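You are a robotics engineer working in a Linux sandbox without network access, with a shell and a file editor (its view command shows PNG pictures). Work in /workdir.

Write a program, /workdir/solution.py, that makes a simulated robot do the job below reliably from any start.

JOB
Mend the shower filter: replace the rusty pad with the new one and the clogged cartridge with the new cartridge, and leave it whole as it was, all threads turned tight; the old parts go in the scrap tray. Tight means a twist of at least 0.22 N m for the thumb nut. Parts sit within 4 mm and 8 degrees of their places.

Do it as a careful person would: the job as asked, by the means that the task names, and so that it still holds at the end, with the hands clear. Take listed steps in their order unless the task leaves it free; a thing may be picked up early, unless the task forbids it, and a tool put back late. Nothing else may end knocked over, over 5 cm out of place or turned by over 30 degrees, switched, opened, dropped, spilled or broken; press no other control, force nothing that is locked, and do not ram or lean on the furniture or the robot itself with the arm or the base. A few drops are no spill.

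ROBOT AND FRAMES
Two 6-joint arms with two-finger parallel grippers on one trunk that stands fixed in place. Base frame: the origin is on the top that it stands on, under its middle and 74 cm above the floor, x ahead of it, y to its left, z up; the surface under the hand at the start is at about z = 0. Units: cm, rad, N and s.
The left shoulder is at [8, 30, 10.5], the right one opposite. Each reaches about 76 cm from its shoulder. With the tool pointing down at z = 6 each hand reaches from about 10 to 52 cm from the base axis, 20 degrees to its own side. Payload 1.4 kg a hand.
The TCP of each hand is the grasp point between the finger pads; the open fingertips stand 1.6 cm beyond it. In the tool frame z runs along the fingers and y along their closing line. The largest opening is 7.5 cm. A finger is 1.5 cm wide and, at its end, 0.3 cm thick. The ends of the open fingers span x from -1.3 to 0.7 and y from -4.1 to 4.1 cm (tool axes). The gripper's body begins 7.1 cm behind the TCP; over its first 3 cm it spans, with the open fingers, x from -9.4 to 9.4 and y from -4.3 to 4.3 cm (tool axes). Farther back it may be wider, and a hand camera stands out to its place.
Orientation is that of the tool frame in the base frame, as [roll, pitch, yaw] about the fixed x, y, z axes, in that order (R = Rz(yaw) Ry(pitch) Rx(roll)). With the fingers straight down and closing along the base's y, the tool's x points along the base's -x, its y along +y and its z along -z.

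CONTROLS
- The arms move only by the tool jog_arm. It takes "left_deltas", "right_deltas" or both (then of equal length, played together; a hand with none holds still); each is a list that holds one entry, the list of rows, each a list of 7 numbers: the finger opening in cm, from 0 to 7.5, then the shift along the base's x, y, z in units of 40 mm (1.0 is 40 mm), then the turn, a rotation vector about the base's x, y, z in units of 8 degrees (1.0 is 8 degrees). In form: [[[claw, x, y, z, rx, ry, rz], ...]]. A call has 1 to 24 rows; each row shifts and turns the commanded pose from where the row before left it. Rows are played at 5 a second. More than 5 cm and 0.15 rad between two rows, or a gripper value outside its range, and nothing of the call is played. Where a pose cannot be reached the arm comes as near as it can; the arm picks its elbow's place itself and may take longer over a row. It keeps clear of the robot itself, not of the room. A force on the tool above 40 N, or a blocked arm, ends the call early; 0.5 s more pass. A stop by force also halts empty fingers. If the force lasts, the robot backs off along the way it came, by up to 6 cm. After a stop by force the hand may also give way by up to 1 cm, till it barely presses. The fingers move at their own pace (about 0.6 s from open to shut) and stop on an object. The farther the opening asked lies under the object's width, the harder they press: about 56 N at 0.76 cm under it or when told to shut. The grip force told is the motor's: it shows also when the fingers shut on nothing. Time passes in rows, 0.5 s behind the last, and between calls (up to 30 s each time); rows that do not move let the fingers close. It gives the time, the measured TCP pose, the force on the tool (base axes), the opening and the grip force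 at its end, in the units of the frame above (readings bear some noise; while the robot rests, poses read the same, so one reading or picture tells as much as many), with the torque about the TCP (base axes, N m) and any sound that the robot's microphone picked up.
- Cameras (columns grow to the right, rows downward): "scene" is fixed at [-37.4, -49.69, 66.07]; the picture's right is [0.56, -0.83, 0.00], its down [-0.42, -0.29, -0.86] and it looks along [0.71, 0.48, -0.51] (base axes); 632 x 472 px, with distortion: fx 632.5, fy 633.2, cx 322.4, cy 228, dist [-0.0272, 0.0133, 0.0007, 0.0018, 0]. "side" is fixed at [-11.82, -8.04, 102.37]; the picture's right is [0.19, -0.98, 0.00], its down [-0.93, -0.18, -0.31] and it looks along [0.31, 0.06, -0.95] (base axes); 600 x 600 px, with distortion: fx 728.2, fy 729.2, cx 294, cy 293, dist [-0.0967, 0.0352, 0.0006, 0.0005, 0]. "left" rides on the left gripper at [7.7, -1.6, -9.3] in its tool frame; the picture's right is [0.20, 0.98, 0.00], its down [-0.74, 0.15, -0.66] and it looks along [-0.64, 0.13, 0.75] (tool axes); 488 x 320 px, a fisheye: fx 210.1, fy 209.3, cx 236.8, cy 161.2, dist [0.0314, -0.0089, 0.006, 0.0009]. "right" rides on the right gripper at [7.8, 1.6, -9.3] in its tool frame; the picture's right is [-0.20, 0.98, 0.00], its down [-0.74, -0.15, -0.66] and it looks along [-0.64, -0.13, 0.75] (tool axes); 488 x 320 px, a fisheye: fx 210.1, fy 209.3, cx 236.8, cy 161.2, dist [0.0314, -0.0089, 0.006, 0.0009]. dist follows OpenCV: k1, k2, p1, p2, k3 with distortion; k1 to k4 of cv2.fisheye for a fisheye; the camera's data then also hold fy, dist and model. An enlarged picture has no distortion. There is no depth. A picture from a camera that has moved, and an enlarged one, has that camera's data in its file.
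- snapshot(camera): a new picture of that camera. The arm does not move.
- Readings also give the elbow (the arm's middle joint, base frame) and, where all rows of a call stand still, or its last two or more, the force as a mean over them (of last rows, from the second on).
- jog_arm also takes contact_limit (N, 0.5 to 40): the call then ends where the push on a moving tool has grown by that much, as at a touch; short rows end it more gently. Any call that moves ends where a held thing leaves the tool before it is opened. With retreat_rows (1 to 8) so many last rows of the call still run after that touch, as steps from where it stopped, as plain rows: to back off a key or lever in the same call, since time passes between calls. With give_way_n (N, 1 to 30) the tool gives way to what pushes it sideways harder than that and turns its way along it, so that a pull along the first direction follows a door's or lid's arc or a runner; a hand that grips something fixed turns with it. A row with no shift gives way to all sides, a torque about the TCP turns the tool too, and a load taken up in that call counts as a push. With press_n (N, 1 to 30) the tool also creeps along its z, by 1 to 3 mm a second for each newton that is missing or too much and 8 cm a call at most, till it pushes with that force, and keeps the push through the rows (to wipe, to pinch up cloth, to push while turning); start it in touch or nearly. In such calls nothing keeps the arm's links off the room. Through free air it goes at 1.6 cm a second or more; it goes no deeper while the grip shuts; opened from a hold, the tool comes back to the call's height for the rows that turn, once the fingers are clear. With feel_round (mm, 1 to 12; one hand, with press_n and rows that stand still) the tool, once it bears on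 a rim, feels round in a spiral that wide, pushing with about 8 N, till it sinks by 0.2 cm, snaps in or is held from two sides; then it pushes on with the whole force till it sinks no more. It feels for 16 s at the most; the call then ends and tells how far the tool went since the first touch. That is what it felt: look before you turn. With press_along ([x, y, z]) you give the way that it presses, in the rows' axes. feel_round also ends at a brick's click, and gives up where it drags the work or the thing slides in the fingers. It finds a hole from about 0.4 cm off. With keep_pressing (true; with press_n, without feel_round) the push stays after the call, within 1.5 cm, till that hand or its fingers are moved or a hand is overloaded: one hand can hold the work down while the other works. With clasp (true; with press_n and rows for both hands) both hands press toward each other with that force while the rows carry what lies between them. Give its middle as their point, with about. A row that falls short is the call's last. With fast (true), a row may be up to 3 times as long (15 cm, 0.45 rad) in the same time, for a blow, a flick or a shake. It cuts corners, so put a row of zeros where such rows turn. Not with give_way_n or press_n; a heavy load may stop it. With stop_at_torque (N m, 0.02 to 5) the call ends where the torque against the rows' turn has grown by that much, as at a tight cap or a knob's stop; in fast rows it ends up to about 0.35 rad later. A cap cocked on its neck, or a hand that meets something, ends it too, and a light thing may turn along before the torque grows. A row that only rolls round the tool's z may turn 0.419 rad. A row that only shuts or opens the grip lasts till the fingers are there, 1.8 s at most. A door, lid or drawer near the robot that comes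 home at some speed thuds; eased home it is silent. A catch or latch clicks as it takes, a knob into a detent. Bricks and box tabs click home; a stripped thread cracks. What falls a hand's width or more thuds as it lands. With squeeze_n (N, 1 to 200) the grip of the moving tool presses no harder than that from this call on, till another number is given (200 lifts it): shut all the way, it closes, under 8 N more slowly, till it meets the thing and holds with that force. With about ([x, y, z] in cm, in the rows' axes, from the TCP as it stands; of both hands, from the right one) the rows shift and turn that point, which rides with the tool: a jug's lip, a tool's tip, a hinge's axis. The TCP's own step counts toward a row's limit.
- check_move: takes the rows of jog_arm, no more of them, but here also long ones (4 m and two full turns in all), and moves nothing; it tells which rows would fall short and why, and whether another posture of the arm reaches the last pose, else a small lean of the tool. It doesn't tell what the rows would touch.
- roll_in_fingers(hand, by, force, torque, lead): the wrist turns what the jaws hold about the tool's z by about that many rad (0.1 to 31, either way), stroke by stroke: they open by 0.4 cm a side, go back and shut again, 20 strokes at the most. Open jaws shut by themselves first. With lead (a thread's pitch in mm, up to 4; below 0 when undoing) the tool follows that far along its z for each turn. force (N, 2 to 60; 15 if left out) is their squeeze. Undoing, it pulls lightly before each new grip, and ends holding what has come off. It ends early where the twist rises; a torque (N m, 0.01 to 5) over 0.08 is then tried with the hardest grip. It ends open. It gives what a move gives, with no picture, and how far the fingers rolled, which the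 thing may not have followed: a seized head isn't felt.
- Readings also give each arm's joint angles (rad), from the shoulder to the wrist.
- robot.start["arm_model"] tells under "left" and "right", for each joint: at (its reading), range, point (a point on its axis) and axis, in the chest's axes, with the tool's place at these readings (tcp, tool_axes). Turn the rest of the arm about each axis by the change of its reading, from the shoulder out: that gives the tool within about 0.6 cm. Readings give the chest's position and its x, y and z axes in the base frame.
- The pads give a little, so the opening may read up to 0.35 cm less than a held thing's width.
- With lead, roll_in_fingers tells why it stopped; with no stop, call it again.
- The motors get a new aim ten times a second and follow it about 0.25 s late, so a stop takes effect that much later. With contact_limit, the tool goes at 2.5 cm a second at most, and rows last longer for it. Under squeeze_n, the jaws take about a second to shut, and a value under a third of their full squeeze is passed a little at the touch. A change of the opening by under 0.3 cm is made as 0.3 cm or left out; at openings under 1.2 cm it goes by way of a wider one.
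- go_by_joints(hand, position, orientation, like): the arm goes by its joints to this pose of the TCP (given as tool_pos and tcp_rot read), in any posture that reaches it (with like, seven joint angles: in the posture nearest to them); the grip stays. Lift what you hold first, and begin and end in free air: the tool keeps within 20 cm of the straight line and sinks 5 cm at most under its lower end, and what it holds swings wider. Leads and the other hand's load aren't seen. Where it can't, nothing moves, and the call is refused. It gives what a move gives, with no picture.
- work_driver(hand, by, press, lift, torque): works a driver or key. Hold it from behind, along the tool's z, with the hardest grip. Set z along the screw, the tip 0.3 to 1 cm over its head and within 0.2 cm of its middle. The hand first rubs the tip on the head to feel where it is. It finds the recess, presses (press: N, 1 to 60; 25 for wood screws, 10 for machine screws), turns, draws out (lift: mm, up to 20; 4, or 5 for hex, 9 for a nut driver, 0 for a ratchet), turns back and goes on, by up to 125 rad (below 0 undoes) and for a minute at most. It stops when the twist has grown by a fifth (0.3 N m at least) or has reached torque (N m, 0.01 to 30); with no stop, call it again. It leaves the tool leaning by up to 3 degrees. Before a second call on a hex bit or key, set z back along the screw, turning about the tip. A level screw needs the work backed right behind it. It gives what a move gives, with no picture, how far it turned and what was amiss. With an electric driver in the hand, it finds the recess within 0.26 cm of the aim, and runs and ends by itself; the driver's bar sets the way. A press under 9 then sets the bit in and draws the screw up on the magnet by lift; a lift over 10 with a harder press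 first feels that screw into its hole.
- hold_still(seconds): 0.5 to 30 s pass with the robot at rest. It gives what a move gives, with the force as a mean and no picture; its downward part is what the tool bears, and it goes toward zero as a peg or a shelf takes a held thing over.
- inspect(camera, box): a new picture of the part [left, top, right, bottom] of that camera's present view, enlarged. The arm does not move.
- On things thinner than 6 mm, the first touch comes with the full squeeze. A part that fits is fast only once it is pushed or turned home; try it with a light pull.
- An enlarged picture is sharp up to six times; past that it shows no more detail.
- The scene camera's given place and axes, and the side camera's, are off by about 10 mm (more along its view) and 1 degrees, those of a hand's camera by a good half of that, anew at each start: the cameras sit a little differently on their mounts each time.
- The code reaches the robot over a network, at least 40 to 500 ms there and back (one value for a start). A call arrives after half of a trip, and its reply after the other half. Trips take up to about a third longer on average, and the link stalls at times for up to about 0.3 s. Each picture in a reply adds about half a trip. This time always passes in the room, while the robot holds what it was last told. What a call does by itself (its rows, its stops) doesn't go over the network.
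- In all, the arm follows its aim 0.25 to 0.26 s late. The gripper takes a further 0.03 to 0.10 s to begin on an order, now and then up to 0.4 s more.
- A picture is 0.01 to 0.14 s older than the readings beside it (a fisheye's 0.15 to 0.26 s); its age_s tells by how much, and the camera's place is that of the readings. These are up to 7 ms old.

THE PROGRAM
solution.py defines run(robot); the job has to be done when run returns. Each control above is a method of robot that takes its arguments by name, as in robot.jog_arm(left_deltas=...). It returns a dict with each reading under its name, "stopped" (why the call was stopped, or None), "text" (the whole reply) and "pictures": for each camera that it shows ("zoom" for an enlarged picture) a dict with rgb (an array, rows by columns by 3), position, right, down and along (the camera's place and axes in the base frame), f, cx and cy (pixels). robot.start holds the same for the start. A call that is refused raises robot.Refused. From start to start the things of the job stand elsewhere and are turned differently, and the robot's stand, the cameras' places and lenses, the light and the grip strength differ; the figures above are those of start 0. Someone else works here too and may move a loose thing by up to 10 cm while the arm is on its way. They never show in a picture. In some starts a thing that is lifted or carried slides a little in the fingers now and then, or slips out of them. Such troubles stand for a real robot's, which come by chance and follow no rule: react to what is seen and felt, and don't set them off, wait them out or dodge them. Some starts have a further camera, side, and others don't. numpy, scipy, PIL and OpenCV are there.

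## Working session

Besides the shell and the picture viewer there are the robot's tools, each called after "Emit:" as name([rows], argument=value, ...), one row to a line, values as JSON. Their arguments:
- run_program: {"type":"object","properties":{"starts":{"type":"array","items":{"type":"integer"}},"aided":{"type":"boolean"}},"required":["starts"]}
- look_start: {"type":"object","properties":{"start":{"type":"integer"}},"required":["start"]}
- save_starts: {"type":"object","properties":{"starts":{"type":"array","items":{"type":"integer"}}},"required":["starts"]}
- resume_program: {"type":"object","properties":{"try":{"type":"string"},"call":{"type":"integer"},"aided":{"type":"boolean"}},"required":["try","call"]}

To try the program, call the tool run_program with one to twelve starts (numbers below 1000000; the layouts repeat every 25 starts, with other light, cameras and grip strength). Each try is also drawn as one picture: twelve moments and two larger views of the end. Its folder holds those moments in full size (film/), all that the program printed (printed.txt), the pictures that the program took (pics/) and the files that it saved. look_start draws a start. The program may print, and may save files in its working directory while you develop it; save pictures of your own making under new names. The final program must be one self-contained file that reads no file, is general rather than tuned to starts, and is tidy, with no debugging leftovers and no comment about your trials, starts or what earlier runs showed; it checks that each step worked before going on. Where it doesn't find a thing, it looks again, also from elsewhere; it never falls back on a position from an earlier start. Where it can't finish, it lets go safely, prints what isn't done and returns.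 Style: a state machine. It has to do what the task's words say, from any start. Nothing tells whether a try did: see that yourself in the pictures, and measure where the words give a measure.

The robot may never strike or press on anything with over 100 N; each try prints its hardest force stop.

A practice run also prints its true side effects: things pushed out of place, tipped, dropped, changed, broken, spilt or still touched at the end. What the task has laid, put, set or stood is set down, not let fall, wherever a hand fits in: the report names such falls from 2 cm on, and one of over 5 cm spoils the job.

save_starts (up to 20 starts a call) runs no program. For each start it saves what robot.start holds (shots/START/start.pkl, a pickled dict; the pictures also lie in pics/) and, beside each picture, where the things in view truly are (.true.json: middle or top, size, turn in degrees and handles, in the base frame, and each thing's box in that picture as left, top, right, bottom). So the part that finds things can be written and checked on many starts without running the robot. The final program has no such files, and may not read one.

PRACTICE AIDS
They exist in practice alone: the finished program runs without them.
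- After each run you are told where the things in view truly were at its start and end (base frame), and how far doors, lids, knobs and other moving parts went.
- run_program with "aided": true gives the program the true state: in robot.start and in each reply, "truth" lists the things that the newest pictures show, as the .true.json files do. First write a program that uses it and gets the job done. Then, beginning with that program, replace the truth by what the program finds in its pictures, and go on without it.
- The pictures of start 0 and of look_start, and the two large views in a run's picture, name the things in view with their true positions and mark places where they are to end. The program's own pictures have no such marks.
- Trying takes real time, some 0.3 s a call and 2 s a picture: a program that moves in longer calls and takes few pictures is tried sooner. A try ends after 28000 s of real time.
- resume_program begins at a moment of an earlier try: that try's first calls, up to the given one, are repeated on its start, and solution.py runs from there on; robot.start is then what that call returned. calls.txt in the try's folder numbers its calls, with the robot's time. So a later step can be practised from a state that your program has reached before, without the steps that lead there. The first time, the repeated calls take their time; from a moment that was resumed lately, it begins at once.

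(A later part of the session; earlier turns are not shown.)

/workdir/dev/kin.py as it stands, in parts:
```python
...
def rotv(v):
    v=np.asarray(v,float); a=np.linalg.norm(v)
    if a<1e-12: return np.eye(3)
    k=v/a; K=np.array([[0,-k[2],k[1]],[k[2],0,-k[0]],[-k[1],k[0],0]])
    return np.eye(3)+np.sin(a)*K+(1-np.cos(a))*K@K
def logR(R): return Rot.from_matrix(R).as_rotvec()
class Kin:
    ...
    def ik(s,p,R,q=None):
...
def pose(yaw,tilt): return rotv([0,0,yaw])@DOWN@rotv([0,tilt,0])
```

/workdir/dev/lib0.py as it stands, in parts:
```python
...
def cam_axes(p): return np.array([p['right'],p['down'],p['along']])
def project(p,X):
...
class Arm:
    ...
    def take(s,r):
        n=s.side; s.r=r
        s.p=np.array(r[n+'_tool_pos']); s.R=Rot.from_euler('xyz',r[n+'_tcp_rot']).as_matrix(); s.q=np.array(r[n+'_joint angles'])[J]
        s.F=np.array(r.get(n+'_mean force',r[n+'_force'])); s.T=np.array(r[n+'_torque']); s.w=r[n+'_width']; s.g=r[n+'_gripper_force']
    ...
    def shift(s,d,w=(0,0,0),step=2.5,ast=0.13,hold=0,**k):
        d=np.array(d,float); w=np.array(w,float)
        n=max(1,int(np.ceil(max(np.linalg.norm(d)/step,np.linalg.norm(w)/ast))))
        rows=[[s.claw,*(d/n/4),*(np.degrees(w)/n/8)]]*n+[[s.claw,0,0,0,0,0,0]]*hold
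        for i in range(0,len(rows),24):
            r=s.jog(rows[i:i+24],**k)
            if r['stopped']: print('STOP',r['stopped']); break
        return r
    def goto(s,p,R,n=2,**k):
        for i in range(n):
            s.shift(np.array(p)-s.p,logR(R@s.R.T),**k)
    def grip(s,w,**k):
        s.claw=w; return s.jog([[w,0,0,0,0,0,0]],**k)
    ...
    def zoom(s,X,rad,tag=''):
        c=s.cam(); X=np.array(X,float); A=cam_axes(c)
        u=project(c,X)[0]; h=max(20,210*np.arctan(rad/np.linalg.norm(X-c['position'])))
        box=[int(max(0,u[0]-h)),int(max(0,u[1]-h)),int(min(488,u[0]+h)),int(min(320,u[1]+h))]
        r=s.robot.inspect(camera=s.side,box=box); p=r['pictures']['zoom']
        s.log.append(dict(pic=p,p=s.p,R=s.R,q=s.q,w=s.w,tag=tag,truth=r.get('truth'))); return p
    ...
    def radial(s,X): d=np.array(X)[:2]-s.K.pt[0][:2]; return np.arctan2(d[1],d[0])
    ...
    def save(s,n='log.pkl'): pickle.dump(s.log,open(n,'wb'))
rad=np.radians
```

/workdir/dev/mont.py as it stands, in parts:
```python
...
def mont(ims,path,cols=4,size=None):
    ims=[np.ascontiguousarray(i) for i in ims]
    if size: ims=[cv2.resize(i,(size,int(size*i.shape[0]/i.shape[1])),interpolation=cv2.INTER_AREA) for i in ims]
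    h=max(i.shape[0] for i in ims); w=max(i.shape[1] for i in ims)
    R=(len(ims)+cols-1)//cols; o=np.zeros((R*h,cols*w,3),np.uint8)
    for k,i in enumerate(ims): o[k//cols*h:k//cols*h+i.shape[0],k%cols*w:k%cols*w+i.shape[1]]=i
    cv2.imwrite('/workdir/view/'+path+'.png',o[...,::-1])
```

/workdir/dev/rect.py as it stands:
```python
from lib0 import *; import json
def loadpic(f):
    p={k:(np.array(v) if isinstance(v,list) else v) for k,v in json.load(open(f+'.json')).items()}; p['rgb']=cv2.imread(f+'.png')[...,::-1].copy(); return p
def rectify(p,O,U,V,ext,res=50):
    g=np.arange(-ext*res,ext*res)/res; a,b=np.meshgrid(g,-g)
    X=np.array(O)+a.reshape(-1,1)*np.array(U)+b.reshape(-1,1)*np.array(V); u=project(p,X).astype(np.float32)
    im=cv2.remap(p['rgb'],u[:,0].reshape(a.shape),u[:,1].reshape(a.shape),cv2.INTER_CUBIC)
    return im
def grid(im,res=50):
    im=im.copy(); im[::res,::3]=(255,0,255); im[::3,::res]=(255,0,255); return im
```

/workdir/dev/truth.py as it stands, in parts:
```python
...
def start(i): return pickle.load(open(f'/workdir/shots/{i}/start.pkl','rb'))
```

View /workdir/view/a.png

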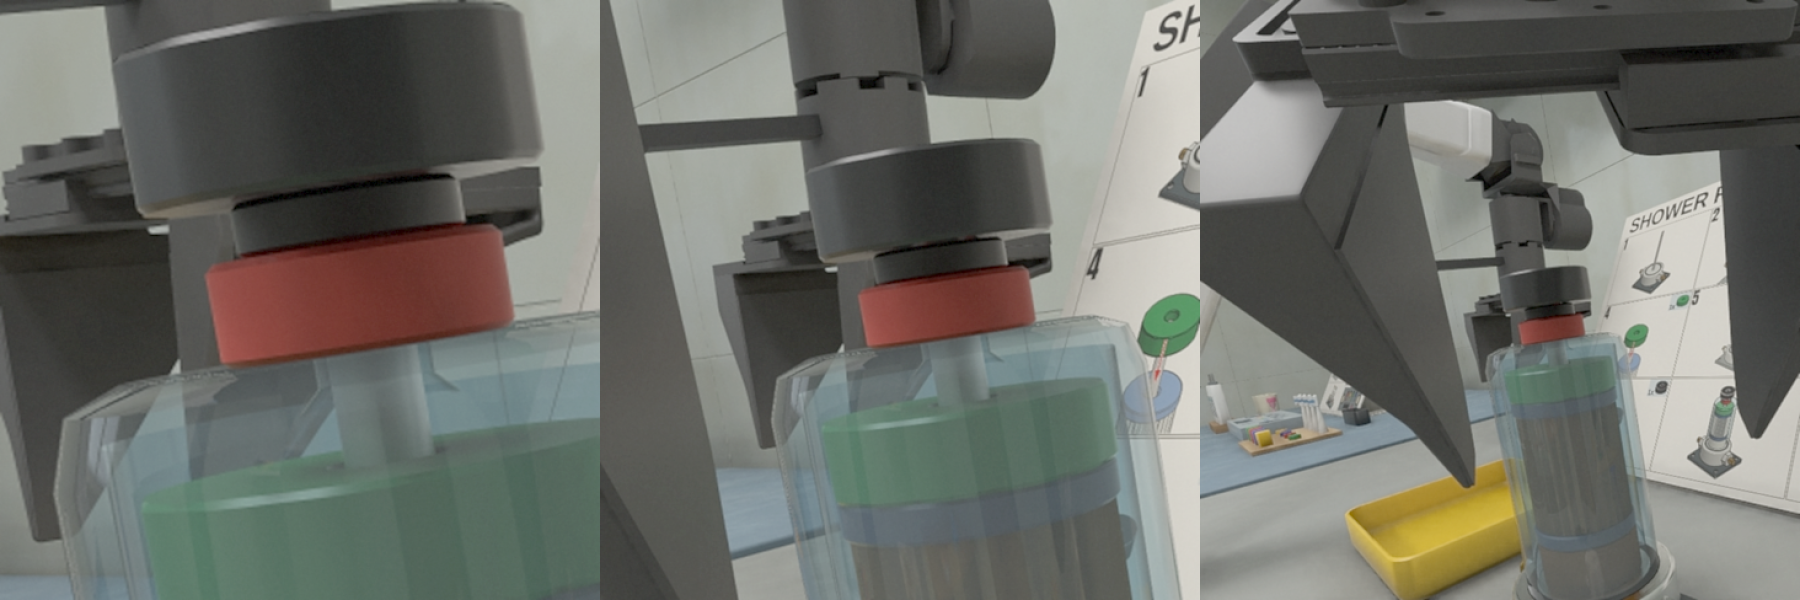

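```bash
cd /workdir/dev; cat > vis.py <<'E'
import numpy as np, cv2
from kin import rotv, logR
from lib0 import project, cam_axes
UP=np.array([0,0,1.])
CH=dict(dark=[-1/3,-1/3,-1/3],bright=[1/3,1/3,1/3],red=[1,-.5,-.5],green=[-.7,1,-.3],blue=[-.7,-.3,1],plate=[-.7,-.3,.3],yellow=[.5,.5,-1],rust=[1,0,-1])
def outline(profile,eye,n=72,sides=10,polygon=0,phase=0.):
    """silhouette of a convex solid of revolution seen from eye (its own frame): points, tangents, outward"""
    P=np.array(profile,float); a=(np.arange(n)+.5)*2*np.pi/n
    u=np.c_[np.cos(a),np.sin(a),0*a]; t=np.c_[-u[:,1],u[:,0],0*a]; k=np.ones(n); un=u
    if polygon:
        s=2*np.pi/polygon; b=np.round((a-phase)/s)*s+phase; k=np.cos(s/2)/np.cos(a-b)
        un=np.c_[np.cos(b),np.sin(b),0*b]; t=np.c_[-un[:,1],un[:,0],0*a]
    X=u[:,None]*(k[:,None]*P[:,0])[...,None]+UP*P[None,:,1:2]
    v=eye-X; vr=(v*un[:,None]).sum(-1); vz=v[...,2]
    ang=np.arctan2(vz,vr); ang0=ang[:,:1]; ang=(ang-ang0+np.pi)%(2*np.pi)-np.pi+ang0
    out=[]
    for j,sg in ((ang.argmax(1),-1),(ang.argmin(1),1)):
        i=np.arange(n); al=ang[i,j]+sg*np.pi/2; nr,nz=np.cos(al),np.sin(al)
        nrm=un*nr[:,None]+UP*nz[:,None]; ok=(nr>0.02)&(np.abs(nz)>0.12)
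        ctr=UP*P[:,1].mean(); ok&=((X[i,j]-ctr)*nrm).sum(1)>0
        out.append((X[i,j][ok],t[ok],nrm[ok]))
    r=P[:,0].max()*((1+np.cos(np.pi/polygon))/2 if polygon else 1); zs=P[P[:,0]>P[:,0].max()-1e-6,1]; d=np.hypot(*eye[:2])
    if d>r*1.2 and sides:
        z=zs.min()+(np.arange(sides)+.5)/sides*np.ptp(zs)
        for sg in (-1,1):
            b=np.arctan2(eye[1],eye[0])+sg*np.arccos(r/d); w=np.array([np.cos(b),np.sin(b),0])
            out.append((w*r+UP*z[:,None],np.tile(UP,(sides,1)),np.tile(w,(sides,1))))
    return [np.vstack(x) for x in zip(*out)]
def hidden(X,eye,r,z0,z1):
    """which points lie behind an upright cylinder on the axis"""
    d=eye-X; dz=np.where(np.abs(d[:,2])<1e-9,1e-9,d[:,2]); a,b=(z0-X[:,2])/dz,(z1-X[:,2])/dz
    lo,hi=np.maximum(np.minimum(a,b),0),np.minimum(np.maximum(a,b),1)
    s=np.clip(-(X[:,:2]*d[:,:2]).sum(1)/((d[:,:2]**2).sum(1)+1e-9),lo,np.maximum(lo,hi))
    return (hi>lo)&(np.linalg.norm(X[:,:2]+s[:,None]*d[:,:2],axis=1)<r)
def puck(r,z0,z1,c=0.07): return [(r-c,z0),(r,z0+c),(r,z1-c),(r-c,z1)]
def plate(eye,hx=4.5,hy=5.0,h=0.6,b=0.12,n=24):
    out=[]
    for nrm,half,ln in (((1,0,0),hx,hy),((-1,0,0),hx,hy),((0,1,0),hy,hx),((0,-1,0),hy,hx)):
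        nrm=np.array(nrm,float); t=np.cross(UP,nrm); s=np.linspace(-ln+.4,ln-.4,n)
        vr=eye@nrm-half; c=np.array([half-b,b if vr>0 else h-b]); v=np.array([eye@nrm,eye[2]])-c; v/=np.linalg.norm(v)
        m=np.array([v[1],-v[0]]); c=c+b*m
        out.append((nrm*c[0]+UP*c[1]+s[:,None]*t,np.tile(t,(n,1)),np.tile(nrm*m[0]+UP*m[1],(n,1))))
    return [np.vstack(x) for x in zip(*out)]
def keep(e,m): return [x[m] for x in e]
def candidates(pic,img,e,R,t,reach,K=4):
    """edges near each model point: image points, normals, offsets and strengths"""
    X,T,N=e; W=X@R.T+t; u=project(pic,W)
    d=project(pic,W+0.01*T@R.T)-u; d/=np.linalg.norm(d,axis=1)[:,None]+1e-12; n=np.c_[d[:,1],-d[:,0]]
    n*=np.sign(((project(pic,W+0.01*N@R.T)-u)*n).sum(1))[:,None]
    s=np.arange(-reach-1,reach+1.01,0.5); H,Wd=img.shape[:2]
    G=(u[:,None,None]+s[None,:,None,None]*n[:,None,None]+np.arange(-2,3)[None,None,:,None]*1.2*d[:,None,None]).astype(np.float32)
    v=cv2.remap(img,G[...,0].reshape(len(X),-1),G[...,1].reshape(len(X),-1),cv2.INTER_LINEAR,borderMode=cv2.BORDER_CONSTANT,borderValue=(np.nan,)*4)
    v=v.reshape(len(X),len(s),5,-1).mean(2); g=v[:,:-2]-v[:,2:]
    g=np.nan_to_num(g[...,0] if g.shape[-1]==1 else np.sqrt((g**2).mean(-1)))
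    a,b,c=g[:,:-2],g[:,1:-1],g[:,2:]; pk=np.where((b>=a)&(b>c)&(a!=0)&(c!=0),np.maximum(b,0),0)
    j=np.argsort(-pk,1)[:,:K]; i=np.arange(len(X))[:,None]
    off=s[2:-2][j]+0.25*np.clip((a-c)[i,j]/np.minimum((a-2*b+c)[i,j],-1e-6),-1,1)
    inside=(u[:,0]>3)&(u[:,0]<Wd-4)&(u[:,1]>3)&(u[:,1]<H-4)&((W-pic['position'])@pic['along']>1)
    return u,n,off,pk[i,j]*inside[:,None],inside
def channel(pic,name):
    c=pic.setdefault('_ch',{})
    if name not in c:
        im=cv2.GaussianBlur(pic['rgb'].astype(np.float32),(0,0),0.9)
        c[name]=im if name=='any' else im@np.array(CH[name],np.float32)
    return c[name]
def fit(pics,model,R,t,info=None,reaches=(16,8,4,3),free=None):
    """pose of a model whose edges lie on the picture's; info is the prior's information on (turn, shift)"""
    R0,t0=R,t; info=np.diag([1/.2**2]*3+[1/3.**2]*3) if info is None else info
    for reach in reaches:
        rows=[]
        for pic in pics:
            eye=R.T@(pic['position']-t)
            for gi,(e,ch,wt) in enumerate(model(eye)):
                if len(e[0]) and free is not None: e=keep(e,free(pic,e[0]@R.T+t))
                if not len(e[0]): continue
                u,n,off,st,ins=candidates(pic,channel(pic,ch),e,R,t,reach)
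                if ins.any(): rows.append((pic,e[0][ins],u[ins],n[ins],off[ins],st[ins],wt,gi))
        if not rows: return None
        for sg in (reach*.5,reach*.35,reach*.25,max(.7,reach*.18)):
            H=np.zeros((6,6)); b=np.zeros(6); hits=[]
            for pic,X,u,n,off,st,wt,gi in rows:
                A=X@R.T; W=A+t; p=project(pic,W)
                Jt=np.stack([((project(pic,W+1e-3*k)-p)*n).sum(1)*1e3 for k in np.eye(3)],1); Jc=np.c_[np.cross(A,Jt),Jt]
                r=off-((p-u)*n).sum(1)[:,None]
                w=st**2/(st**2+2.5**2)*np.sqrt(st/(st.max(1,keepdims=True)+1e-6))*np.exp(-.5*(r/sg)**2); w/=w.sum(1,keepdims=True)+0.15
                ws=w.sum(1); k=wt/max(sg,1.)**2/4
                H+=k*Jc.T@(Jc*ws[:,None]); b+=k*Jc.T@(w*r).sum(1); hits.append((gi,ws,(w*r).sum(1)/(ws+1e-9),p,n,X))
            x0=np.r_[logR(R@R0.T),t-t0]; dx=np.linalg.solve(H+info,b-info@x0)
            R=rotv(dx[:3])@R; t=t+dx[3:]
    ws=np.concatenate([h[1] for h in hits])
    return dict(R=R,t=t,H=H,score=float((ws>.5).mean()),n=len(ws),hits=hits)
def coarse(pic,model,R,t,span,scales=(1.,),free=None):
    """slides the model's edges over the picture and returns the shift of best agreement"""
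    best=(-1,t); k=max(1,int(round(span/25))); S=int(span/k)+1; c=pic['position']; grads={}
    for sc in scales:
        t1=c+(t-c)*sc; eye=R.T@(c-t1); acc=np.zeros((2*S+1,2*S+1),np.float32); cnt=0; mid=[]
        for e,ch,wt in model(eye):
            if not len(e[0]): continue
            if ch not in grads:
                im=cv2.GaussianBlur(channel(pic,ch),(0,0),0.6*k+.3)[::k,::k]
                if im.ndim==3: im=im.mean(2)
                g=np.stack([cv2.Sobel(im,cv2.CV_32F,1,0),cv2.Sobel(im,cv2.CV_32F,0,1)],-1)/8
                g/=np.sqrt((g**2).sum(-1,keepdims=True)+3.**2); grads[ch]=np.pad(g,((2*S,2*S),(2*S,2*S),(0,0)))
            g=grads[ch]; W=e[0]@R.T+t1; u=project(pic,W); d=project(pic,W+.01*e[1]@R.T)-u; d/=np.linalg.norm(d,axis=1)[:,None]+1e-12
            n=np.c_[d[:,1],-d[:,0]]; n*=np.sign(((project(pic,W+.01*e[2]@R.T)-u)*n).sum(1))[:,None]; mid.append(W)
            for (x,y),m in zip(np.round(u/k).astype(int)+S,n.astype(np.float32)):
                cnt+=wt
                if 0<=x<g.shape[1]-2*S and 0<=y<g.shape[0]-2*S:
                    v=-(g[y:y+2*S+1,x:x+2*S+1]@m); acc+=wt*(np.abs(v) if ch=='any' else np.maximum(v,0))**2
        j=np.unravel_index(acc.argmax(),acc.shape); s=acc[j]/cnt
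        if s>best[0]:
            depth=np.mean((np.vstack(mid)-c)@pic['along'])
            best=(s,t1+((j[1]-S)*pic['right']+(j[0]-S)*pic['down'])*k*depth/pic['f'])
    return best
def draw(pic,res,gamma=.7):
    im=(255*(pic['rgb']/255.)**gamma).astype(np.uint8)
    for gi,ws,r,p,n,X in res['hits']:
        for w,q in zip(ws,p): cv2.circle(im,(int(round(q[0]*8)),int(round(q[1]*8))),8,(0,255,0) if w>.5 else (255,0,255),-1,cv2.LINE_AA,3)
    return im
def stack_model(eye):
    def clear(e,solids):
        m=np.ones(len(e[0]),bool)
        for s in solids: m&=~hidden(e[0],eye,*s)
        return keep(e,m)
    e=clear(plate(eye),[(3.75,.6,4.1),(3.0,4,14.2),(1.9,15.5,17)]); e=keep(e,np.abs(e[0][:,0]+(eye[0]-e[0][:,0])*1.8/eye[2])>1.6)
    return [(e,'plate',1.),
      (clear(outline(puck(1.8,15.6,16.9,.1),eye,48,4,12,0.),[]),'dark',.5),
      (clear(outline(puck(1.3,14.2,15.1),eye,48,4),[(1.85,15.55,17)]),'red',1.)]
E
cat > t1.py <<'E'
from rect import *; from mont import *; from vis import *; import time
np.set_printoptions(precision=2,suppress=True,linewidth=200)
L=pickle.load(open('../runs/005_start0/log.pkl','rb')); F=np.array([23.5,-5,0]); ims=[]; out=[]
for e in L:
    if e['tag']!='wide': continue
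    p=e['pic']; t0=time.time(); best=None
    for w in [[0,0,0]]+[s*rad(4)*np.array(k) for s in(-1,1) for k in ([1,0,0],[0,1,0],[0,0,1])]:
        R=rotv(w); t=F+[0,0,10]-R@[0,0,10]
        s,t=coarse(p,stack_model,R,t,70,(0.96,1,1.04))
        r=fit([p],stack_model,R,t)
        if best is None or r['score']>best['score']: best=r
    r=best
    print('%.2f %.2f'%(r['score'],time.time()-t0),'rot',np.degrees(logR(r['R'])),'nut err',r['R']@[0,0,16]+r['t']-F-[0,0,16],'tool rot',np.degrees(e['R'].T@logR(r['R'])),e['R'].T@(r['R']@(e['p']-F)+r['t']-e['p']), np.degrees(np.sqrt(np.diag(np.linalg.inv(r['H'])))[:3]))
    ims.append(draw(p,r)); out.append((e,r))
mont(ims[:8],'a',4,400)
E
python t1.py
```

```text
0.98 0.20 rot [ 3.78 -3.7   1.08] nut err [-0.39  2.21  0.98] tool rot [ 0.37 -5.21 -1.36] [-1.36  1.66 -0.44] [0.16 0.13 0.3 ]
0.94 0.20 rot [ 3.81 -3.77  0.77] nut err [-0.47  2.    1.01] tool rot [ 0.5  -5.28 -1.08] [-1.37  1.59 -0.46] [0.19 0.15 0.32]
0.87 0.19 rot [ 2.54 -3.63  1.1 ] nut err [-0.3   1.8   0.88] tool rot [ 2.6  -2.86 -2.43] [-1.78  0.69 -0.12] [0.27 0.11 0.39]
0.98 0.19 rot [ 3.51 -3.73  1.03] nut err [-0.49  2.28  0.99] tool rot [-1.91 -4.86 -0.24] [-0.57  2.16 -0.82] [0.13 0.17 0.27]
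0.60 0.18 rot [ 0.2  -0.66  3.62] nut err [0.1  2.32 1.35] tool rot [-1.74 -0.54 -3.21] [-2.28  1.33 -0.04] [0.22 0.26 0.89]
0.92 0.19 rot [ 3.57 -3.79  0.87] nut err [-0.66  1.93  1.3 ] tool rot [ 0.6  -5.09 -1.26] [-1.38  1.61 -0.38] [0.27 0.2  0.38]
0.95 0.19 rot [ 3.74 -3.6   1.22] nut err [-0.6   2.08  0.83] tool rot [ 0.46 -5.13 -1.36] [-1.23  1.68 -0.35] [0.2  0.16 0.37]
0.98 0.19 rot [ 3.82 -3.41  1.39] nut err [-0.6   2.05  0.54] tool rot [ 0.36 -5.09 -1.45] [-1.15  1.7  -0.35] [0.17 0.14 0.37]
0.96 0.19 rot [ 3.98 -3.21  1.15] nut err [-0.45  1.7   0.68] tool rot [ 3.15 -3.67 -2.01] [-1.66  0.48 -0.26] [0.24 0.1  0.33]
0.89 0.19 rot [ 3.85 -3.07  1.6 ] nut err [-0.61  1.57  0.58] tool rot [ 4.75 -0.51 -2.01] [-1.57 -0.61 -0.44] [0.19 0.18 0.42]
0.86 0.14 rot [ 3.66 -2.14  1.41] nut err [-0.75  1.75  0.98] tool rot [4.36 0.98 0.11] [-0.87 -1.21 -1.36] [0.16 0.17 0.42]
```

View /workdir/view/a.png

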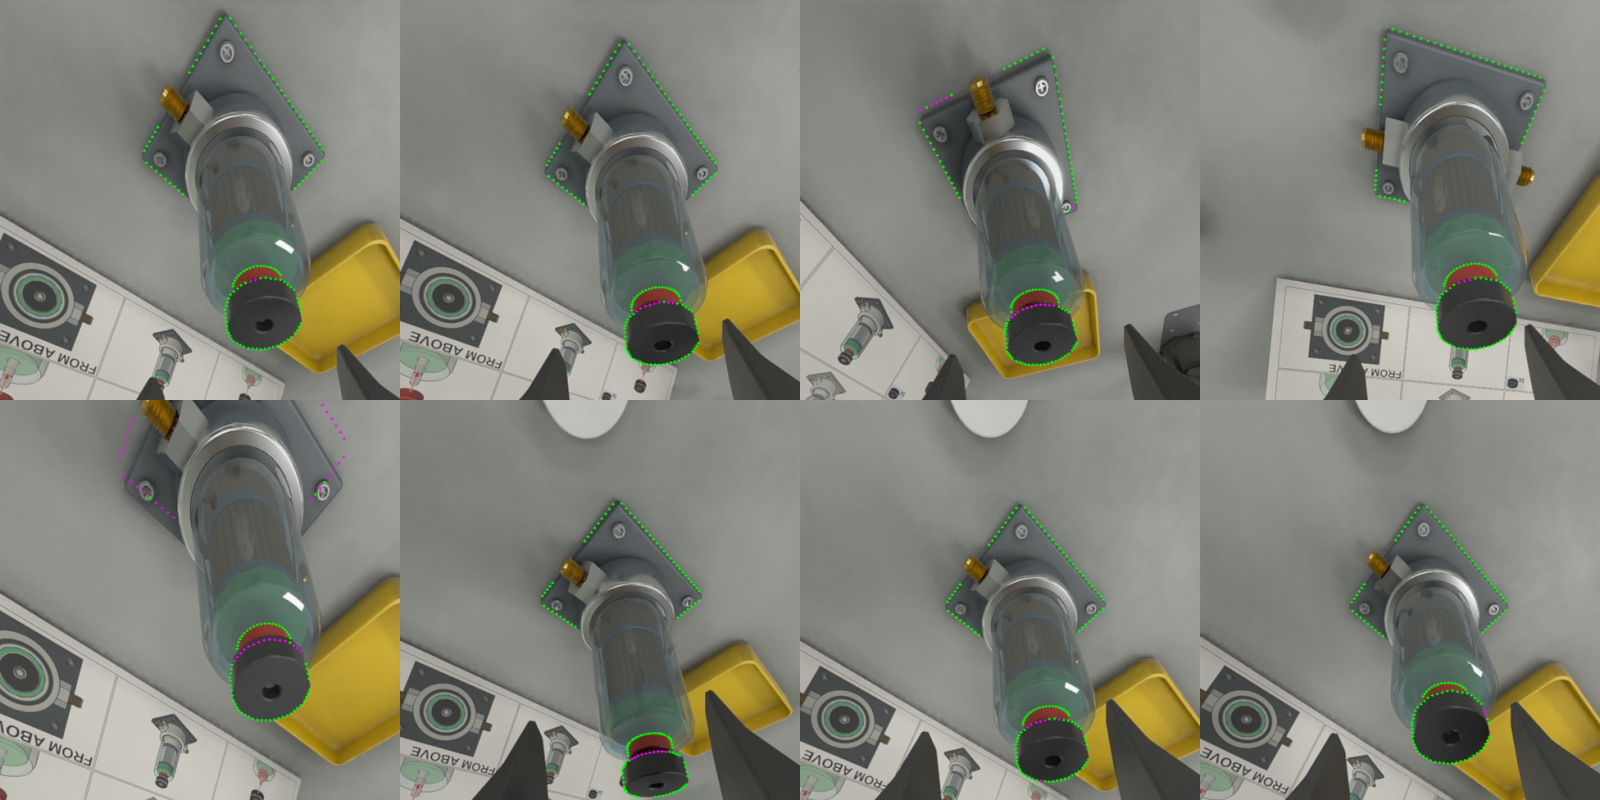

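```bash
cd /workdir; cat > solution.py <<'E'
import sys; sys.path.insert(0,'/workdir/dev')
from lib0 import *
def run(robot):
    T={t['name']:t for t in robot.start['truth'] if 'centre' in t} if isinstance(robot.start['truth'],list) else robot.start['truth']
    F=np.array(T['filter bell']['centre']); F[2]=0; rng=np.random.default_rng(int(abs(F[1])*7))
    for side in ('right','left'):
        a=Arm(robot,side); a.take(robot.hold_still(seconds=.5)); home=(a.p.copy(),a.R.copy()); sg=1 if side=='left' else -1
        y0=a.radial(F); B=a.K.pt[0]*[1,1,0]; r0=np.linalg.norm(F-B)
        a.zoom(a.p+a.R@[0,0,1],5,'open')
        for w in (4,1.5,0): a.grip(w); a.zoom(a.p+a.R@[0,0,1],3.5,'w')
        a.grip(7.5)
        a.goto([28,30*sg,22],pose(0,rad(-25)),1); n=0
        while n<24:
            r=rng.uniform(14,r0+2); th=y0+rng.uniform(-.35,.35); z=rng.uniform(21.5,28); yaw=rng.uniform(-1.0,1.0); tilt=rng.uniform(-35,-12)
            P=B+[r*np.cos(th),r*np.sin(th),z]; R=pose(th+yaw,rad(tilt))
            if P[0]>F[0]+4 or a.K.ik(P,R)[1]<.06: continue
            c=dict(a.lens); A=a.cR@R.T; c.update(position=P+R@a.cp,right=A[0],down=A[1],along=A[2])
            u=project(c,[F+[0,0,0],F+[0,0,17]])
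            if u[0,1]<15 or u[1,1]>125 or np.abs(u[:,0]-240).max()>110: continue
            n+=1; a.goto(P,R,1); a.zoom(F+[0,0,7],12,'wide')
            if n%6==0:
                for d in ([.6,0,0],[-.6,0,0],[0,0,.6],[0,0,-.6]): a.shift(d); a.zoom(F+[0,0,7],12,'wide')
        a.goto([28,30*sg,22],pose(0,rad(-25)),1); a.goto(*home,1)
        for e in a.log: e['F']=F
        a.save(side+'.pkl')
E
```

```text
(no output)
```

Emit:
run_program(starts=[0,16,9], aided=true)

```text
start 0: the program ran to its end; ended at 149 s after 184 calls; force stops 0; side effects: none; picture: runs/007_start0/film.png
truly, at the start (base frame, cm): new pad middle [16.3, -15.0, 1.0], turned -114.0 degrees; new cartridge middle [31.5, -27.7, 3.0], turned -142.0 degrees; spreader disc middle [23.5, -5.0, 12.6], turned -90.0 degrees; filter bell middle [23.5, -5.0, 9.1], turned -90.0 degrees; sealing ring middle [23.5, -5.0, 14.6], turned -90.0 degrees; thumb nut middle [23.5, -5.0, 16.0], turned -90.0 degrees; rusty pad middle [23.5, -5.0, 5.0], turned -90.0 degrees; clogged cartridge middle [23.5, -5.0, 9.0], turned -90.0 degrees; scrap tray top [26.6, 14.3, 0.4], turned -93.0 degrees; scrap tray middle [26.6, 14.3, 1.5], turned -93.0 degrees; leaflet middle [49.4, 1.1, 13.3], turned -93.0 degrees
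truly, at the end (base frame, cm): new pad middle [16.3, -15.0, 1.0], turned -114.0 degrees; new cartridge middle [31.5, -27.7, 3.0], turned -142.0 degrees; spreader disc middle [23.5, -5.0, 12.6], turned -90.0 degrees; filter bell middle [23.5, -5.0, 9.1], turned -90.0 degrees; sealing ring middle [23.5, -5.0, 14.6], turned -90.0 degrees; thumb nut middle [23.5, -5.0, 16.0], turned -90.0 degrees; rusty pad middle [23.5, -5.0, 5.0], turned -90.0 degrees; clogged cartridge middle [23.5, -5.0, 9.0], turned -90.0 degrees; scrap tray top [26.6, 14.3, 0.4], turned -93.0 degrees; scrap tray middle [26.6, 14.3, 1.5], turned -93.0 degrees; leaflet middle [49.4, 1.1, 13.3], turned -93.0 degrees

start 16: the program ran to its end; ended at 205 s after 184 calls; force stops 0; side effects: none; picture: runs/007_start16/film.png
truly, at the start (base frame, cm): new pad middle [4.0, -13.7, 1.0], turned -129.0 degrees; new cartridge middle [30.3, -14.7, 3.0], turned 154.0 degrees; spreader disc middle [23.5, 0.0, 12.6], turned -90.0 degrees; filter bell middle [23.5, 0.0, 9.1], turned -90.0 degrees; sealing ring middle [23.5, 0.0, 14.6], turned -90.0 degrees; thumb nut middle [23.5, 0.0, 16.0], turned -90.0 degrees; rusty pad middle [23.5, 0.0, 5.0], turned -90.0 degrees; clogged cartridge middle [23.5, 0.0, 9.0], turned -90.0 degrees; scrap tray top [22.9, 23.0, 0.4], turned -106.0 degrees; scrap tray middle [22.9, 23.0, 1.5], turned -106.0 degrees; leaflet middle [55.7, -2.3, 13.3], turned -103.0 degrees
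truly, at the end (base frame, cm): new pad middle [4.0, -13.7, 1.0], turned -129.0 degrees; new cartridge middle [30.3, -14.7, 3.0], turned 154.0 degrees; spreader disc middle [23.5, 0.0, 12.6], turned -90.0 degrees; filter bell middle [23.5, 0.0, 9.1], turned -90.0 degrees; sealing ring middle [23.5, 0.0, 14.6], turned -90.0 degrees; thumb nut middle [23.5, 0.0, 16.0], turned -90.0 degrees; rusty pad middle [23.5, 0.0, 5.0], turned -90.0 degrees; clogged cartridge middle [23.5, 0.0, 9.0], turned -90.0 degrees; scrap tray top [22.9, 23.0, 0.4], turned -106.0 degrees; scrap tray middle [22.9, 23.0, 1.5], turned -106.0 degrees; leaflet middle [55.7, -2.3, 13.3], turned -103.0 degrees

start 9: the program ran to its end; ended at 193 s after 184 calls; force stops 0; side effects: none; picture: runs/007_start9/film.png
truly, at the start (base frame, cm): new pad middle [35.1, -27.5, 1.0], turned 91.0 degrees; new cartridge middle [24.1, -13.2, 3.0], turned -97.0 degrees; spreader disc middle [23.5, 5.0, 12.6], turned -90.0 degrees; filter bell middle [23.5, 5.0, 9.1], turned -90.0 degrees; sealing ring middle [23.5, 5.0, 14.6], turned -90.0 degrees; thumb nut middle [23.5, 5.0, 16.0], turned -90.0 degrees; rusty pad middle [23.5, 5.0, 5.0], turned -90.0 degrees; clogged cartridge middle [23.5, 5.0, 9.0], turned -90.0 degrees; scrap tray top [30.3, 38.8, 0.4], turned -81.0 degrees; scrap tray middle [30.3, 38.8, 1.5], turned -81.0 degrees; leaflet middle [49.1, 1.3, 13.3], turned -84.0 degrees
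truly, at the end (base frame, cm): new pad middle [35.1, -27.5, 1.0], turned 91.0 degrees; new cartridge middle [24.1, -13.2, 3.0], turned -97.0 degrees; spreader disc middle [23.5, 5.0, 12.6], turned -90.0 degrees; filter bell middle [23.5, 5.0, 9.1], turned -90.0 degrees; sealing ring middle [23.5, 5.0, 14.6], turned -90.0 degrees; thumb nut middle [23.5, 5.0, 16.0], turned -90.0 degrees; rusty pad middle [23.5, 5.0, 5.0], turned -90.0 degrees; clogged cartridge middle [23.5, 5.0, 9.0], turned -90.0 degrees; scrap tray top [30.3, 38.8, 0.4], turned -81.0 degrees; scrap tray middle [30.3, 38.8, 1.5], turned -81.0 degrees; leaflet middle [49.1, 1.3, 13.3], turned -84.0 degrees
```

```bash
cd /workdir/dev; cat > t2.py <<'E'
from rect import *; from mont import *; from vis import *; import time
np.set_printoptions(precision=2,suppress=True,linewidth=200)
D={}
for st in (0,16,9):
  for side in ('right','left'):
    L=pickle.load(open(f'../runs/007_start{st}/{side}.pkl','rb')); out=[]; last=None
    for e in L:
        if e['tag']!='wide': continue
        p=e['pic']; F=e['F']; best=None
        for w in ([last] if last is not None else [])+[[0,0,0]]+[s*rad(4)*np.array(k) for s in(-1,1) for k in ([1,0,0],[0,1,0],[0,0,1])]:
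            R=rotv(w); t=F+[0,0,10]-R@[0,0,10]
            s,t=coarse(p,stack_model,R,t,80,(0.92,0.96,1,1.04,1.08))
            r=fit([p],stack_model,R,t,reaches=(16,8,4,3,3))
            if r and (best is None or r['score']>best['score']): best=r
            if best and best['score']>.9: break
        r=best; p.pop('_ch')
        if r['score']>.8: last=logR(r['R']); out.append(dict(q=e['q'],p=e['p'],Rt=e['R'],pos=p['position'],A=cam_axes(p),R=r['R'],t=r['t'],H=r['H'],F=F,score=r['score']))
    D[st,side]=out
    print(st,side,len(out),np.mean([np.degrees(logR(o['R'])) for o in out],0),np.std([np.degrees(logR(o['R'])) for o in out],0),np.mean([o['R']@[0,0,16]+o['t']-F-[0,0,16] for o in out],0))
pickle.dump(D,open('cal.pkl','wb'))
E
python t2.py
cat > t3.py <<'E'
from rect import *; from truth import *; from scipy.optimize import least_squares
np.set_printoptions(precision=2,suppress=True,linewidth=200)
D=pickle.load(open('cal.pkl','rb'))
def grav(K,q):
    p,R,Jc,P=K.fk(q,True); W=Jc[3:].T
    coms=[(P[1]+P[2])/2,(P[2]+P[3])/2,(P[3]+P[4])/2,P[5],p+R@[-4.4,0,-10]]; m=[1.47,.98,.47,.40,.7]; own=[1,2,3,4,5]
    tau=np.zeros(6)
    for c,mm,o in zip(coms,m,own):
        for j in range(o+1): tau[j]+=np.cross((c-P[j])/100,[0,0,-9.81*mm])@W[j]
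    return tau
if __name__=='__main__':
 for (st,side),out in D.items():
    s=start(st); K=Kin(s,side); pc=s['pictures'][side]; p0=np.array(s[side+'_tool_pos']); R0=Rot.from_euler('xyz',s[side+'_tcp_rot']).as_matrix()
    for o in out:
        q,_=K.ik(o['p'],o['Rt'],o['q'].copy()); o['q2']=q; o['tau']=grav(K,q)
        o['cp']=o['Rt'].T@(o['pos']-o['p']); o['cR']=o['A']@o['Rt']
    def res(x,mode,raw=False):
        rs=[]
        for o in out:
            q=o['q2']+x[:6]+(x[12:18]*o['tau'] if mode&1 else 0)
            p,R=K.fk(q); cp=p+R@(o['cp']+x[6:9]); A=o['cR']@rotv(x[9:12]).T@R.T
            Rm=o['A'].T@A; tm=o['pos']+Rm@(o['F']-cp)
            e=np.r_[logR(Rm@o['R'].T),tm-o['t']]
            if raw: rs.append(np.r_[np.degrees(e[:3]),o['A']@(Rm@[0,0,16]+tm-o['R']@[0,0,16]-o['t'])])
            else: rs.append(np.linalg.cholesky(np.linalg.inv(np.linalg.inv(o['H'])+np.diag([.001**2]*3+[.02**2]*3))).T@e)
        if raw: return np.array(rs)
        return np.r_[np.concatenate(rs),x[:6]/.05,x[6:9]/.5,x[9:12]/.015,x[12:18]/.02]
    print(st,side,'dq',np.abs(np.array([o['q2']-o['q'] for o in out])).max(0)*1000,'tau',np.mean([o['tau'] for o in out],0))
    for mode in (0,1):
        r=least_squares(res,np.zeros(18),args=(mode,),loss='soft_l1'); x=r.x
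        print('   off',np.degrees(x[:6]),'cam',x[6:9],np.degrees(x[9:12]),'flex',np.degrees(x[12:18]),'rms',np.sqrt((res(x,mode,True)**2).mean(0)),'%.0f'%r.cost)
E
python t3.py
```

```text
0 right 40 [ 3.62 -3.59  0.85] [0.73 0.63 0.24] [-0.31  2.24  1.53]
0 left 40 [-3.52  0.51 -2.92] [0.57 0.79 0.21] [-1.01 -1.54  1.41]
16 right 40 [-2.02 -0.18  1.63] [0.28 0.46 0.24] [ 0.99 -1.18 -0.47]
16 left 40 [-0.53 -1.68 -2.69] [0.35 0.46 0.19] [-0.02 -0.78  0.09]
9 right 40 [ 3.81 -1.33 -0.47] [0.3  0.5  0.14] [0.15 0.53 1.39]
9 left 40 [-4.11 -1.35  1.43] [0.54 0.7  0.16] [-0.75 -0.8   1.04]
0 right dq [2.1  1.91 2.08 2.43 2.72 2.63] tau [ 0.    3.02  5.22  0.75 -0.02 -0.  ]
   off [-2.89  1.49 -1.38  4.55 -1.11 -0.43] cam [ 0.16 -0.49  0.45] [-0.18  0.11  0.1 ] flex [0. 0. 0. 0. 0. 0.] rms [0.46 0.22 1.24 0.18 0.13 0.2 ] 613
   off [-2.72  1.4   0.69  4.91 -1.04 -0.75] cam [ 0.15 -0.61  0.19] [-0.4   0.7   0.16] flex [-0.   -0.04 -0.28 -1.57 -1.96 -0.  ] rms [0.33 0.28 0.81 0.18 0.14 0.19] 586
0 left dq [2.69 2.69 4.15 3.48 2.54 2.37] tau [ 0.    5.47  5.3   0.77 -0.01  0.  ]
   off [-0.96  1.46 -0.68  2.35  2.41  1.38] cam [ 0.54 -0.35  0.16] [-0.37 -0.35 -0.02] flex [0. 0. 0. 0. 0. 0.] rms [0.49 0.17 0.51 0.18 0.1  0.25] 388
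   off [-0.99 -0.06  2.67  0.39  2.48  1.34] cam [ 0.32 -0.34 -0.16] [-0.27 -0.1  -0.01] flex [ 0.    0.14 -0.31  0.99 -0.51  0.  ] rms [0.51 0.19 0.49 0.18 0.11 0.29] 375
16 right dq [2.35 3.   2.71 2.38 2.44 2.21] tau [ 0.    3.21  5.21  0.74 -0.03 -0.  ]
   off [ 0.7   0.46 -1.61 -0.29 -1.51  2.78] cam [0.66 0.75 0.31] [ 1.36 -0.27 -0.19] flex [0. 0. 0. 0. 0. 0.] rms [0.32 0.19 0.17 0.1  0.09 0.17] 232
   off [ 0.65 -0.45 -1.33 -0.87 -1.53  2.61] cam [0.35 0.78 0.17] [ 1.31 -0.46 -0.18] flex [-0.    0.12  0.16  0.22  1.57  0.  ] rms [0.23 0.2  0.28 0.09 0.06 0.14] 198
16 left dq [2.68 1.85 2.12 2.41 2.8  2.87] tau [ 0.    4.04  5.27  0.73 -0.04 -0.  ]
   off [-1.06  0.54 -1.4   2.46 -0.31  2.2 ] cam [ 0.17 -0.12  0.11] [-0.1  -0.16 -0.12] flex [0. 0. 0. 0. 0. 0.] rms [0.18 0.12 0.36 0.09 0.05 0.07] 197
   off [-0.89 -0.45  3.09  0.74 -0.16  2.28] cam [-0.09 -0.06 -0.34] [-0.01 -0.27 -0.12] flex [-0.    0.09 -0.49  0.7   0.32 -0.  ] rms [0.17 0.15 0.28 0.1  0.05 0.08] 178
9 right dq [1.62 2.3  3.14 1.95 2.17 2.73] tau [ 0.    4.19  5.27  0.83 -0.06  0.  ]
   off [-1.06  1.51 -1.19  2.82  0.22 -0.61] cam [-0.22  0.73  0.18] [-0.08  0.66 -0.33] flex [0. 0. 0. 0. 0. 0.] rms [0.31 0.19 0.81 0.15 0.07 0.17] 321
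   off [-1.16 -0.26  3.8   0.15  0.09 -0.77] cam [-0.65  0.73 -0.3 ] [-0.04  0.76 -0.38] flex [ 0.    0.15 -0.45  1.27  0.23  0.  ] rms [0.36 0.17 0.68 0.15 0.08 0.2 ] 289
9 left dq [2.94 2.72 2.83 2.29 2.26 3.05] tau [0.   3.49 5.27 0.71 0.03 0.  ]
   off [-3.24  1.79 -0.65  2.9  -0.54 -3.89] cam [-0.68 -0.35  0.16] [-0.23  0.01  0.36] flex [0. 0. 0. 0. 0. 0.] rms [0.63 0.22 0.71 0.21 0.11 0.3 ] 500
   off [-3.13  0.62 -0.54  1.66 -0.47 -3.89] cam [-0.71 -0.22  0.08] [-0.04  0.45  0.35] flex [-0.    0.19  0.07  1.02 -1.22  0.  ] rms [0.64 0.3  0.55 0.21 0.12 0.36] 463
```

```bash
cd /workdir/dev; cat > t4.py <<'E'
from t3 import *
for key in [(16,'left'),(9,'left')]:
    st,side=key; out=D[key]
    s=start(st); K=Kin(s,side)
    for o in out:
        q,_=K.ik(o['p'],o['Rt'],o['q'].copy()); o['q2']=q
        o['cp']=o['Rt'].T@(o['pos']-o['p']); o['cR']=o['A']@o['Rt']
    def res(x,raw=False):
        rs=[]
        for o in out:
            p,R=K.fk(o['q2']+x[:6]); cp=p+R@(o['cp']+x[6:9]); A=o['cR']@rotv(x[9:12]).T@R.T
            Rm=o['A'].T@A; tm=o['pos']+Rm@(o['F']-cp)
            e=np.r_[logR(Rm@o['R'].T),tm-o['t']]
            if raw: rs.append(np.r_[np.degrees(e[:3]),o['A']@(Rm@[0,0,16]+tm-o['R']@[0,0,16]-o['t'])*10,o['score']])
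            else: rs.append(np.linalg.cholesky(np.linalg.inv(np.linalg.inv(o['H'])+np.diag([.001**2]*3+[.02**2]*3))).T@e)
        if raw: return np.array(rs)
        return np.r_[np.concatenate(rs),x[:6]/.05,x[6:9]/.5,x[9:12]/.015]
    r=least_squares(res,np.zeros(12),loss='cauchy',f_scale=2); E=res(r.x,True)
    print(key, out[0]['cp'], np.std([o['cp'] for o in out],0))
    for i,o in enumerate(out[:22]): print(E[i],np.sign(o['q2']-out[i-1]['q2']).astype(int), '%.0f'%np.linalg.norm(o['pos']-o['F']-[0,0,16]))
E
python t4.py
```

```text
(16, 'left') [ 7.68 -1.63 -9.33] [0.02 0.02 0.02]
[ 0.2  -0.04 -0.07  0.62  0.3   0.56  0.88] [-1  1 -1 -1 -1 -1] 24
[-0.   -0.23 -0.23 -0.33  0.4  -0.04  0.87] [ 1  1 -1  1  1  1] 22
[ 0.32  0.07 -0.    1.6  -0.5  -0.02  0.97] [ 1  1 -1  1 -1 -1] 21
[-0.07 -0.11 -0.51 -1.15 -0.41  0.12  0.94] [-1 -1  1  1  1  1] 20
[-0.2  -0.   -0.24  0.62 -0.75  0.59  0.91] [ 1  1 -1 -1  1  1] 22
[ 0.02 -0.09 -0.47 -1.12 -0.29 -0.68  0.9 ] [-1 -1  1 -1 -1 -1] 23
[ 0.01 -0.08 -0.46 -1.48 -0.57 -0.81  0.9 ] [-1  1  1 -1 -1 -1] 23
[-0.01 -0.05 -0.21 -0.19 -0.08  0.22  0.9 ] [ 1 -1  1 -1  1  1] 23
[-0.01 -0.06 -0.19 -0.38 -0.19  0.14  0.9 ] [-1  1 -1  1 -1 -1] 23
[-0.01 -0.06 -0.22 -0.05  0.15  0.11  0.9 ] [ 1  1  1 -1  1  1] 23
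[ 0.17  0.   -0.4  -0.77  0.    0.18  0.88] [-1  1 -1  1 -1 -1] 25
[ 0.14  0.12 -0.23  0.76 -0.42  0.18  0.92] [ 1 -1 -1 -1  1  1] 24
[ 0.   -0.07 -0.22  0.56 -0.27  0.09  0.91] [ 1  1 -1  1  1  1] 23
[ 0.43 -0.04 -0.36 -0.84 -0.08  0.75  0.94] [-1  1 -1  1 -1 -1] 22
[ 0.18  0.13 -0.24  0.62 -0.4   0.21  0.92] [ 1 -1  1 -1  1  1] 24
[ 0.29 -0.15 -0.37 -1.34  0.76  1.12  0.91] [-1  1 -1  1 -1 -1] 22
[ 0.29 -0.15 -0.39 -1.41  0.79  1.06  0.91] [-1  1 -1  1 -1 -1] 22
[ 0.3  -0.14 -0.1   0.71  0.62  1.41  0.92] [ 1 -1  1 -1  1  1] 22
[ 0.27 -0.12 -0.12  0.21  0.61  1.17  0.92] [ 1  1 -1  1  1  1] 22
[ 0.32 -0.08 -0.12  0.    0.55  1.41  0.91] [-1 -1  1 -1 -1  1] 22
[ 0.09  0.08 -0.5  -1.4  -0.26 -0.35  0.86] [-1 -1  1 -1  1  1] 22
[-0.07  0.1  -0.25  1.11 -0.92  1.14  0.95] [ 1  1 -1  1  1  1] 20
(9, 'left') [ 7.69 -1.59 -9.33] [0.02 0.02 0.02]
[ 0.52  0.17 -0.36  0.6  -0.87  1.67  0.96] [ 1 -1 -1  1  1  1] 21
[ 0.37 -0.26 -0.62 -4.13  1.74  2.44  0.92] [-1  1 -1  1  1  1] 21
[ 0.17 -0.12 -0.41  0.05  0.01 -0.37  1.  ] [ 1  1 -1 -1  1  1] 20
[ 0.43  0.14 -0.68 -0.76 -1.14  2.21  0.96] [-1 -1  1 -1 -1 -1] 22
[ 0.57 -0.2  -0.58 -4.82  2.26  4.22  0.93] [-1  1 -1  1 -1 -1] 22
[ 0.57  0.11 -0.34  1.75 -1.54 -0.97  0.96] [ 1  1 -1 -1  1  1] 20
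[ 0.33  0.   -0.6  -0.04 -0.7   0.05  0.96] [-1 -1  1 -1 -1 -1] 19
[ 0.36  0.09 -0.3   1.62 -1.19  0.15  0.95] [ 1  1 -1  1  1  1] 20
[ 0.29  0.07 -0.36  1.46 -0.87 -0.17  0.96] [ 1  1 -1  1 -1  1] 20
[ 0.33  0.08 -0.38  1.18 -0.83 -0.16  0.96] [-1 -1  1 -1  1  1] 20
[-0.32  0.23 -0.55  1.3  -1.17  0.45  0.92] [ 1 -1  1 -1  1  1] 23
[-0.11  0.21 -0.78 -3.3  -0.13  3.16  0.81] [-1 -1  1 -1 -1 -1] 22
[-0.41 -0.38 -0.32 -1.09  1.59  2.32  0.93] [ 1  1 -1  1  1  1] 22
[ 0.78 -0.17 -0.14  2.85 -1.36  0.36  0.95] [ 1  1 -1 -1 -1 -1] 21
[-0.07  0.31 -0.83 -1.45 -1.38  2.17  0.9 ] [-1 -1  1 -1  1  1] 24
[ 0.04 -0.33 -0.61 -2.92  1.04  1.23  0.91] [-1  1 -1  1  1  1] 21
[ 0.06 -0.31 -0.59 -3.4   1.01  1.44  0.91] [-1  1 -1 -1 -1 -1] 20
[ 0.08 -0.26 -0.3  -1.42  1.47  2.28  0.91] [ 1  1 -1  1  1  1] 21
[ 0.05 -0.31 -0.32 -1.52  1.59  1.97  0.91] [ 1  1 -1  1  1  1] 21
[ 0.06 -0.3  -0.32 -1.78  1.4   1.9   0.91] [-1 -1  1 -1 -1 -1] 21
[ 0.97 -0.1  -0.35  1.06 -1.28  1.3   0.95] [ 1 -1 -1 -1 -1 -1] 21
[-0.67  0.12 -0.55  1.77 -1.04 -0.1   0.96] [ 1  1 -1 -1  1  1] 24
```

```bash
cd /workdir/dev; python -c "
from rect import *; from mont import *
ims=[]
for st,side in [(16,'right'),(9,'left')]:
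  L=pickle.load(open(f'../runs/007_start{st}/{side}.pkl','rb'))
  for e in L[:3]:
    im=(255*(e['pic']['rgb']/255.)**.55).astype(np.uint8)
    for sg in (-1,1):
      for x,z in [(0.7,1.6),(0.7,0),(0.7,-2),(0,1.6),(0,0)]:
        u=project(e['pic'],e['p']+e['R']@[x,sg*e['w']/2,z])[0]; cv2.circle(im,tuple(int(v) for v in u),2,(255,0,255) if x else (0,255,0),-1)
    ims.append(im)
mont(ims,'a',3)
"
```

```text
(no output)
```

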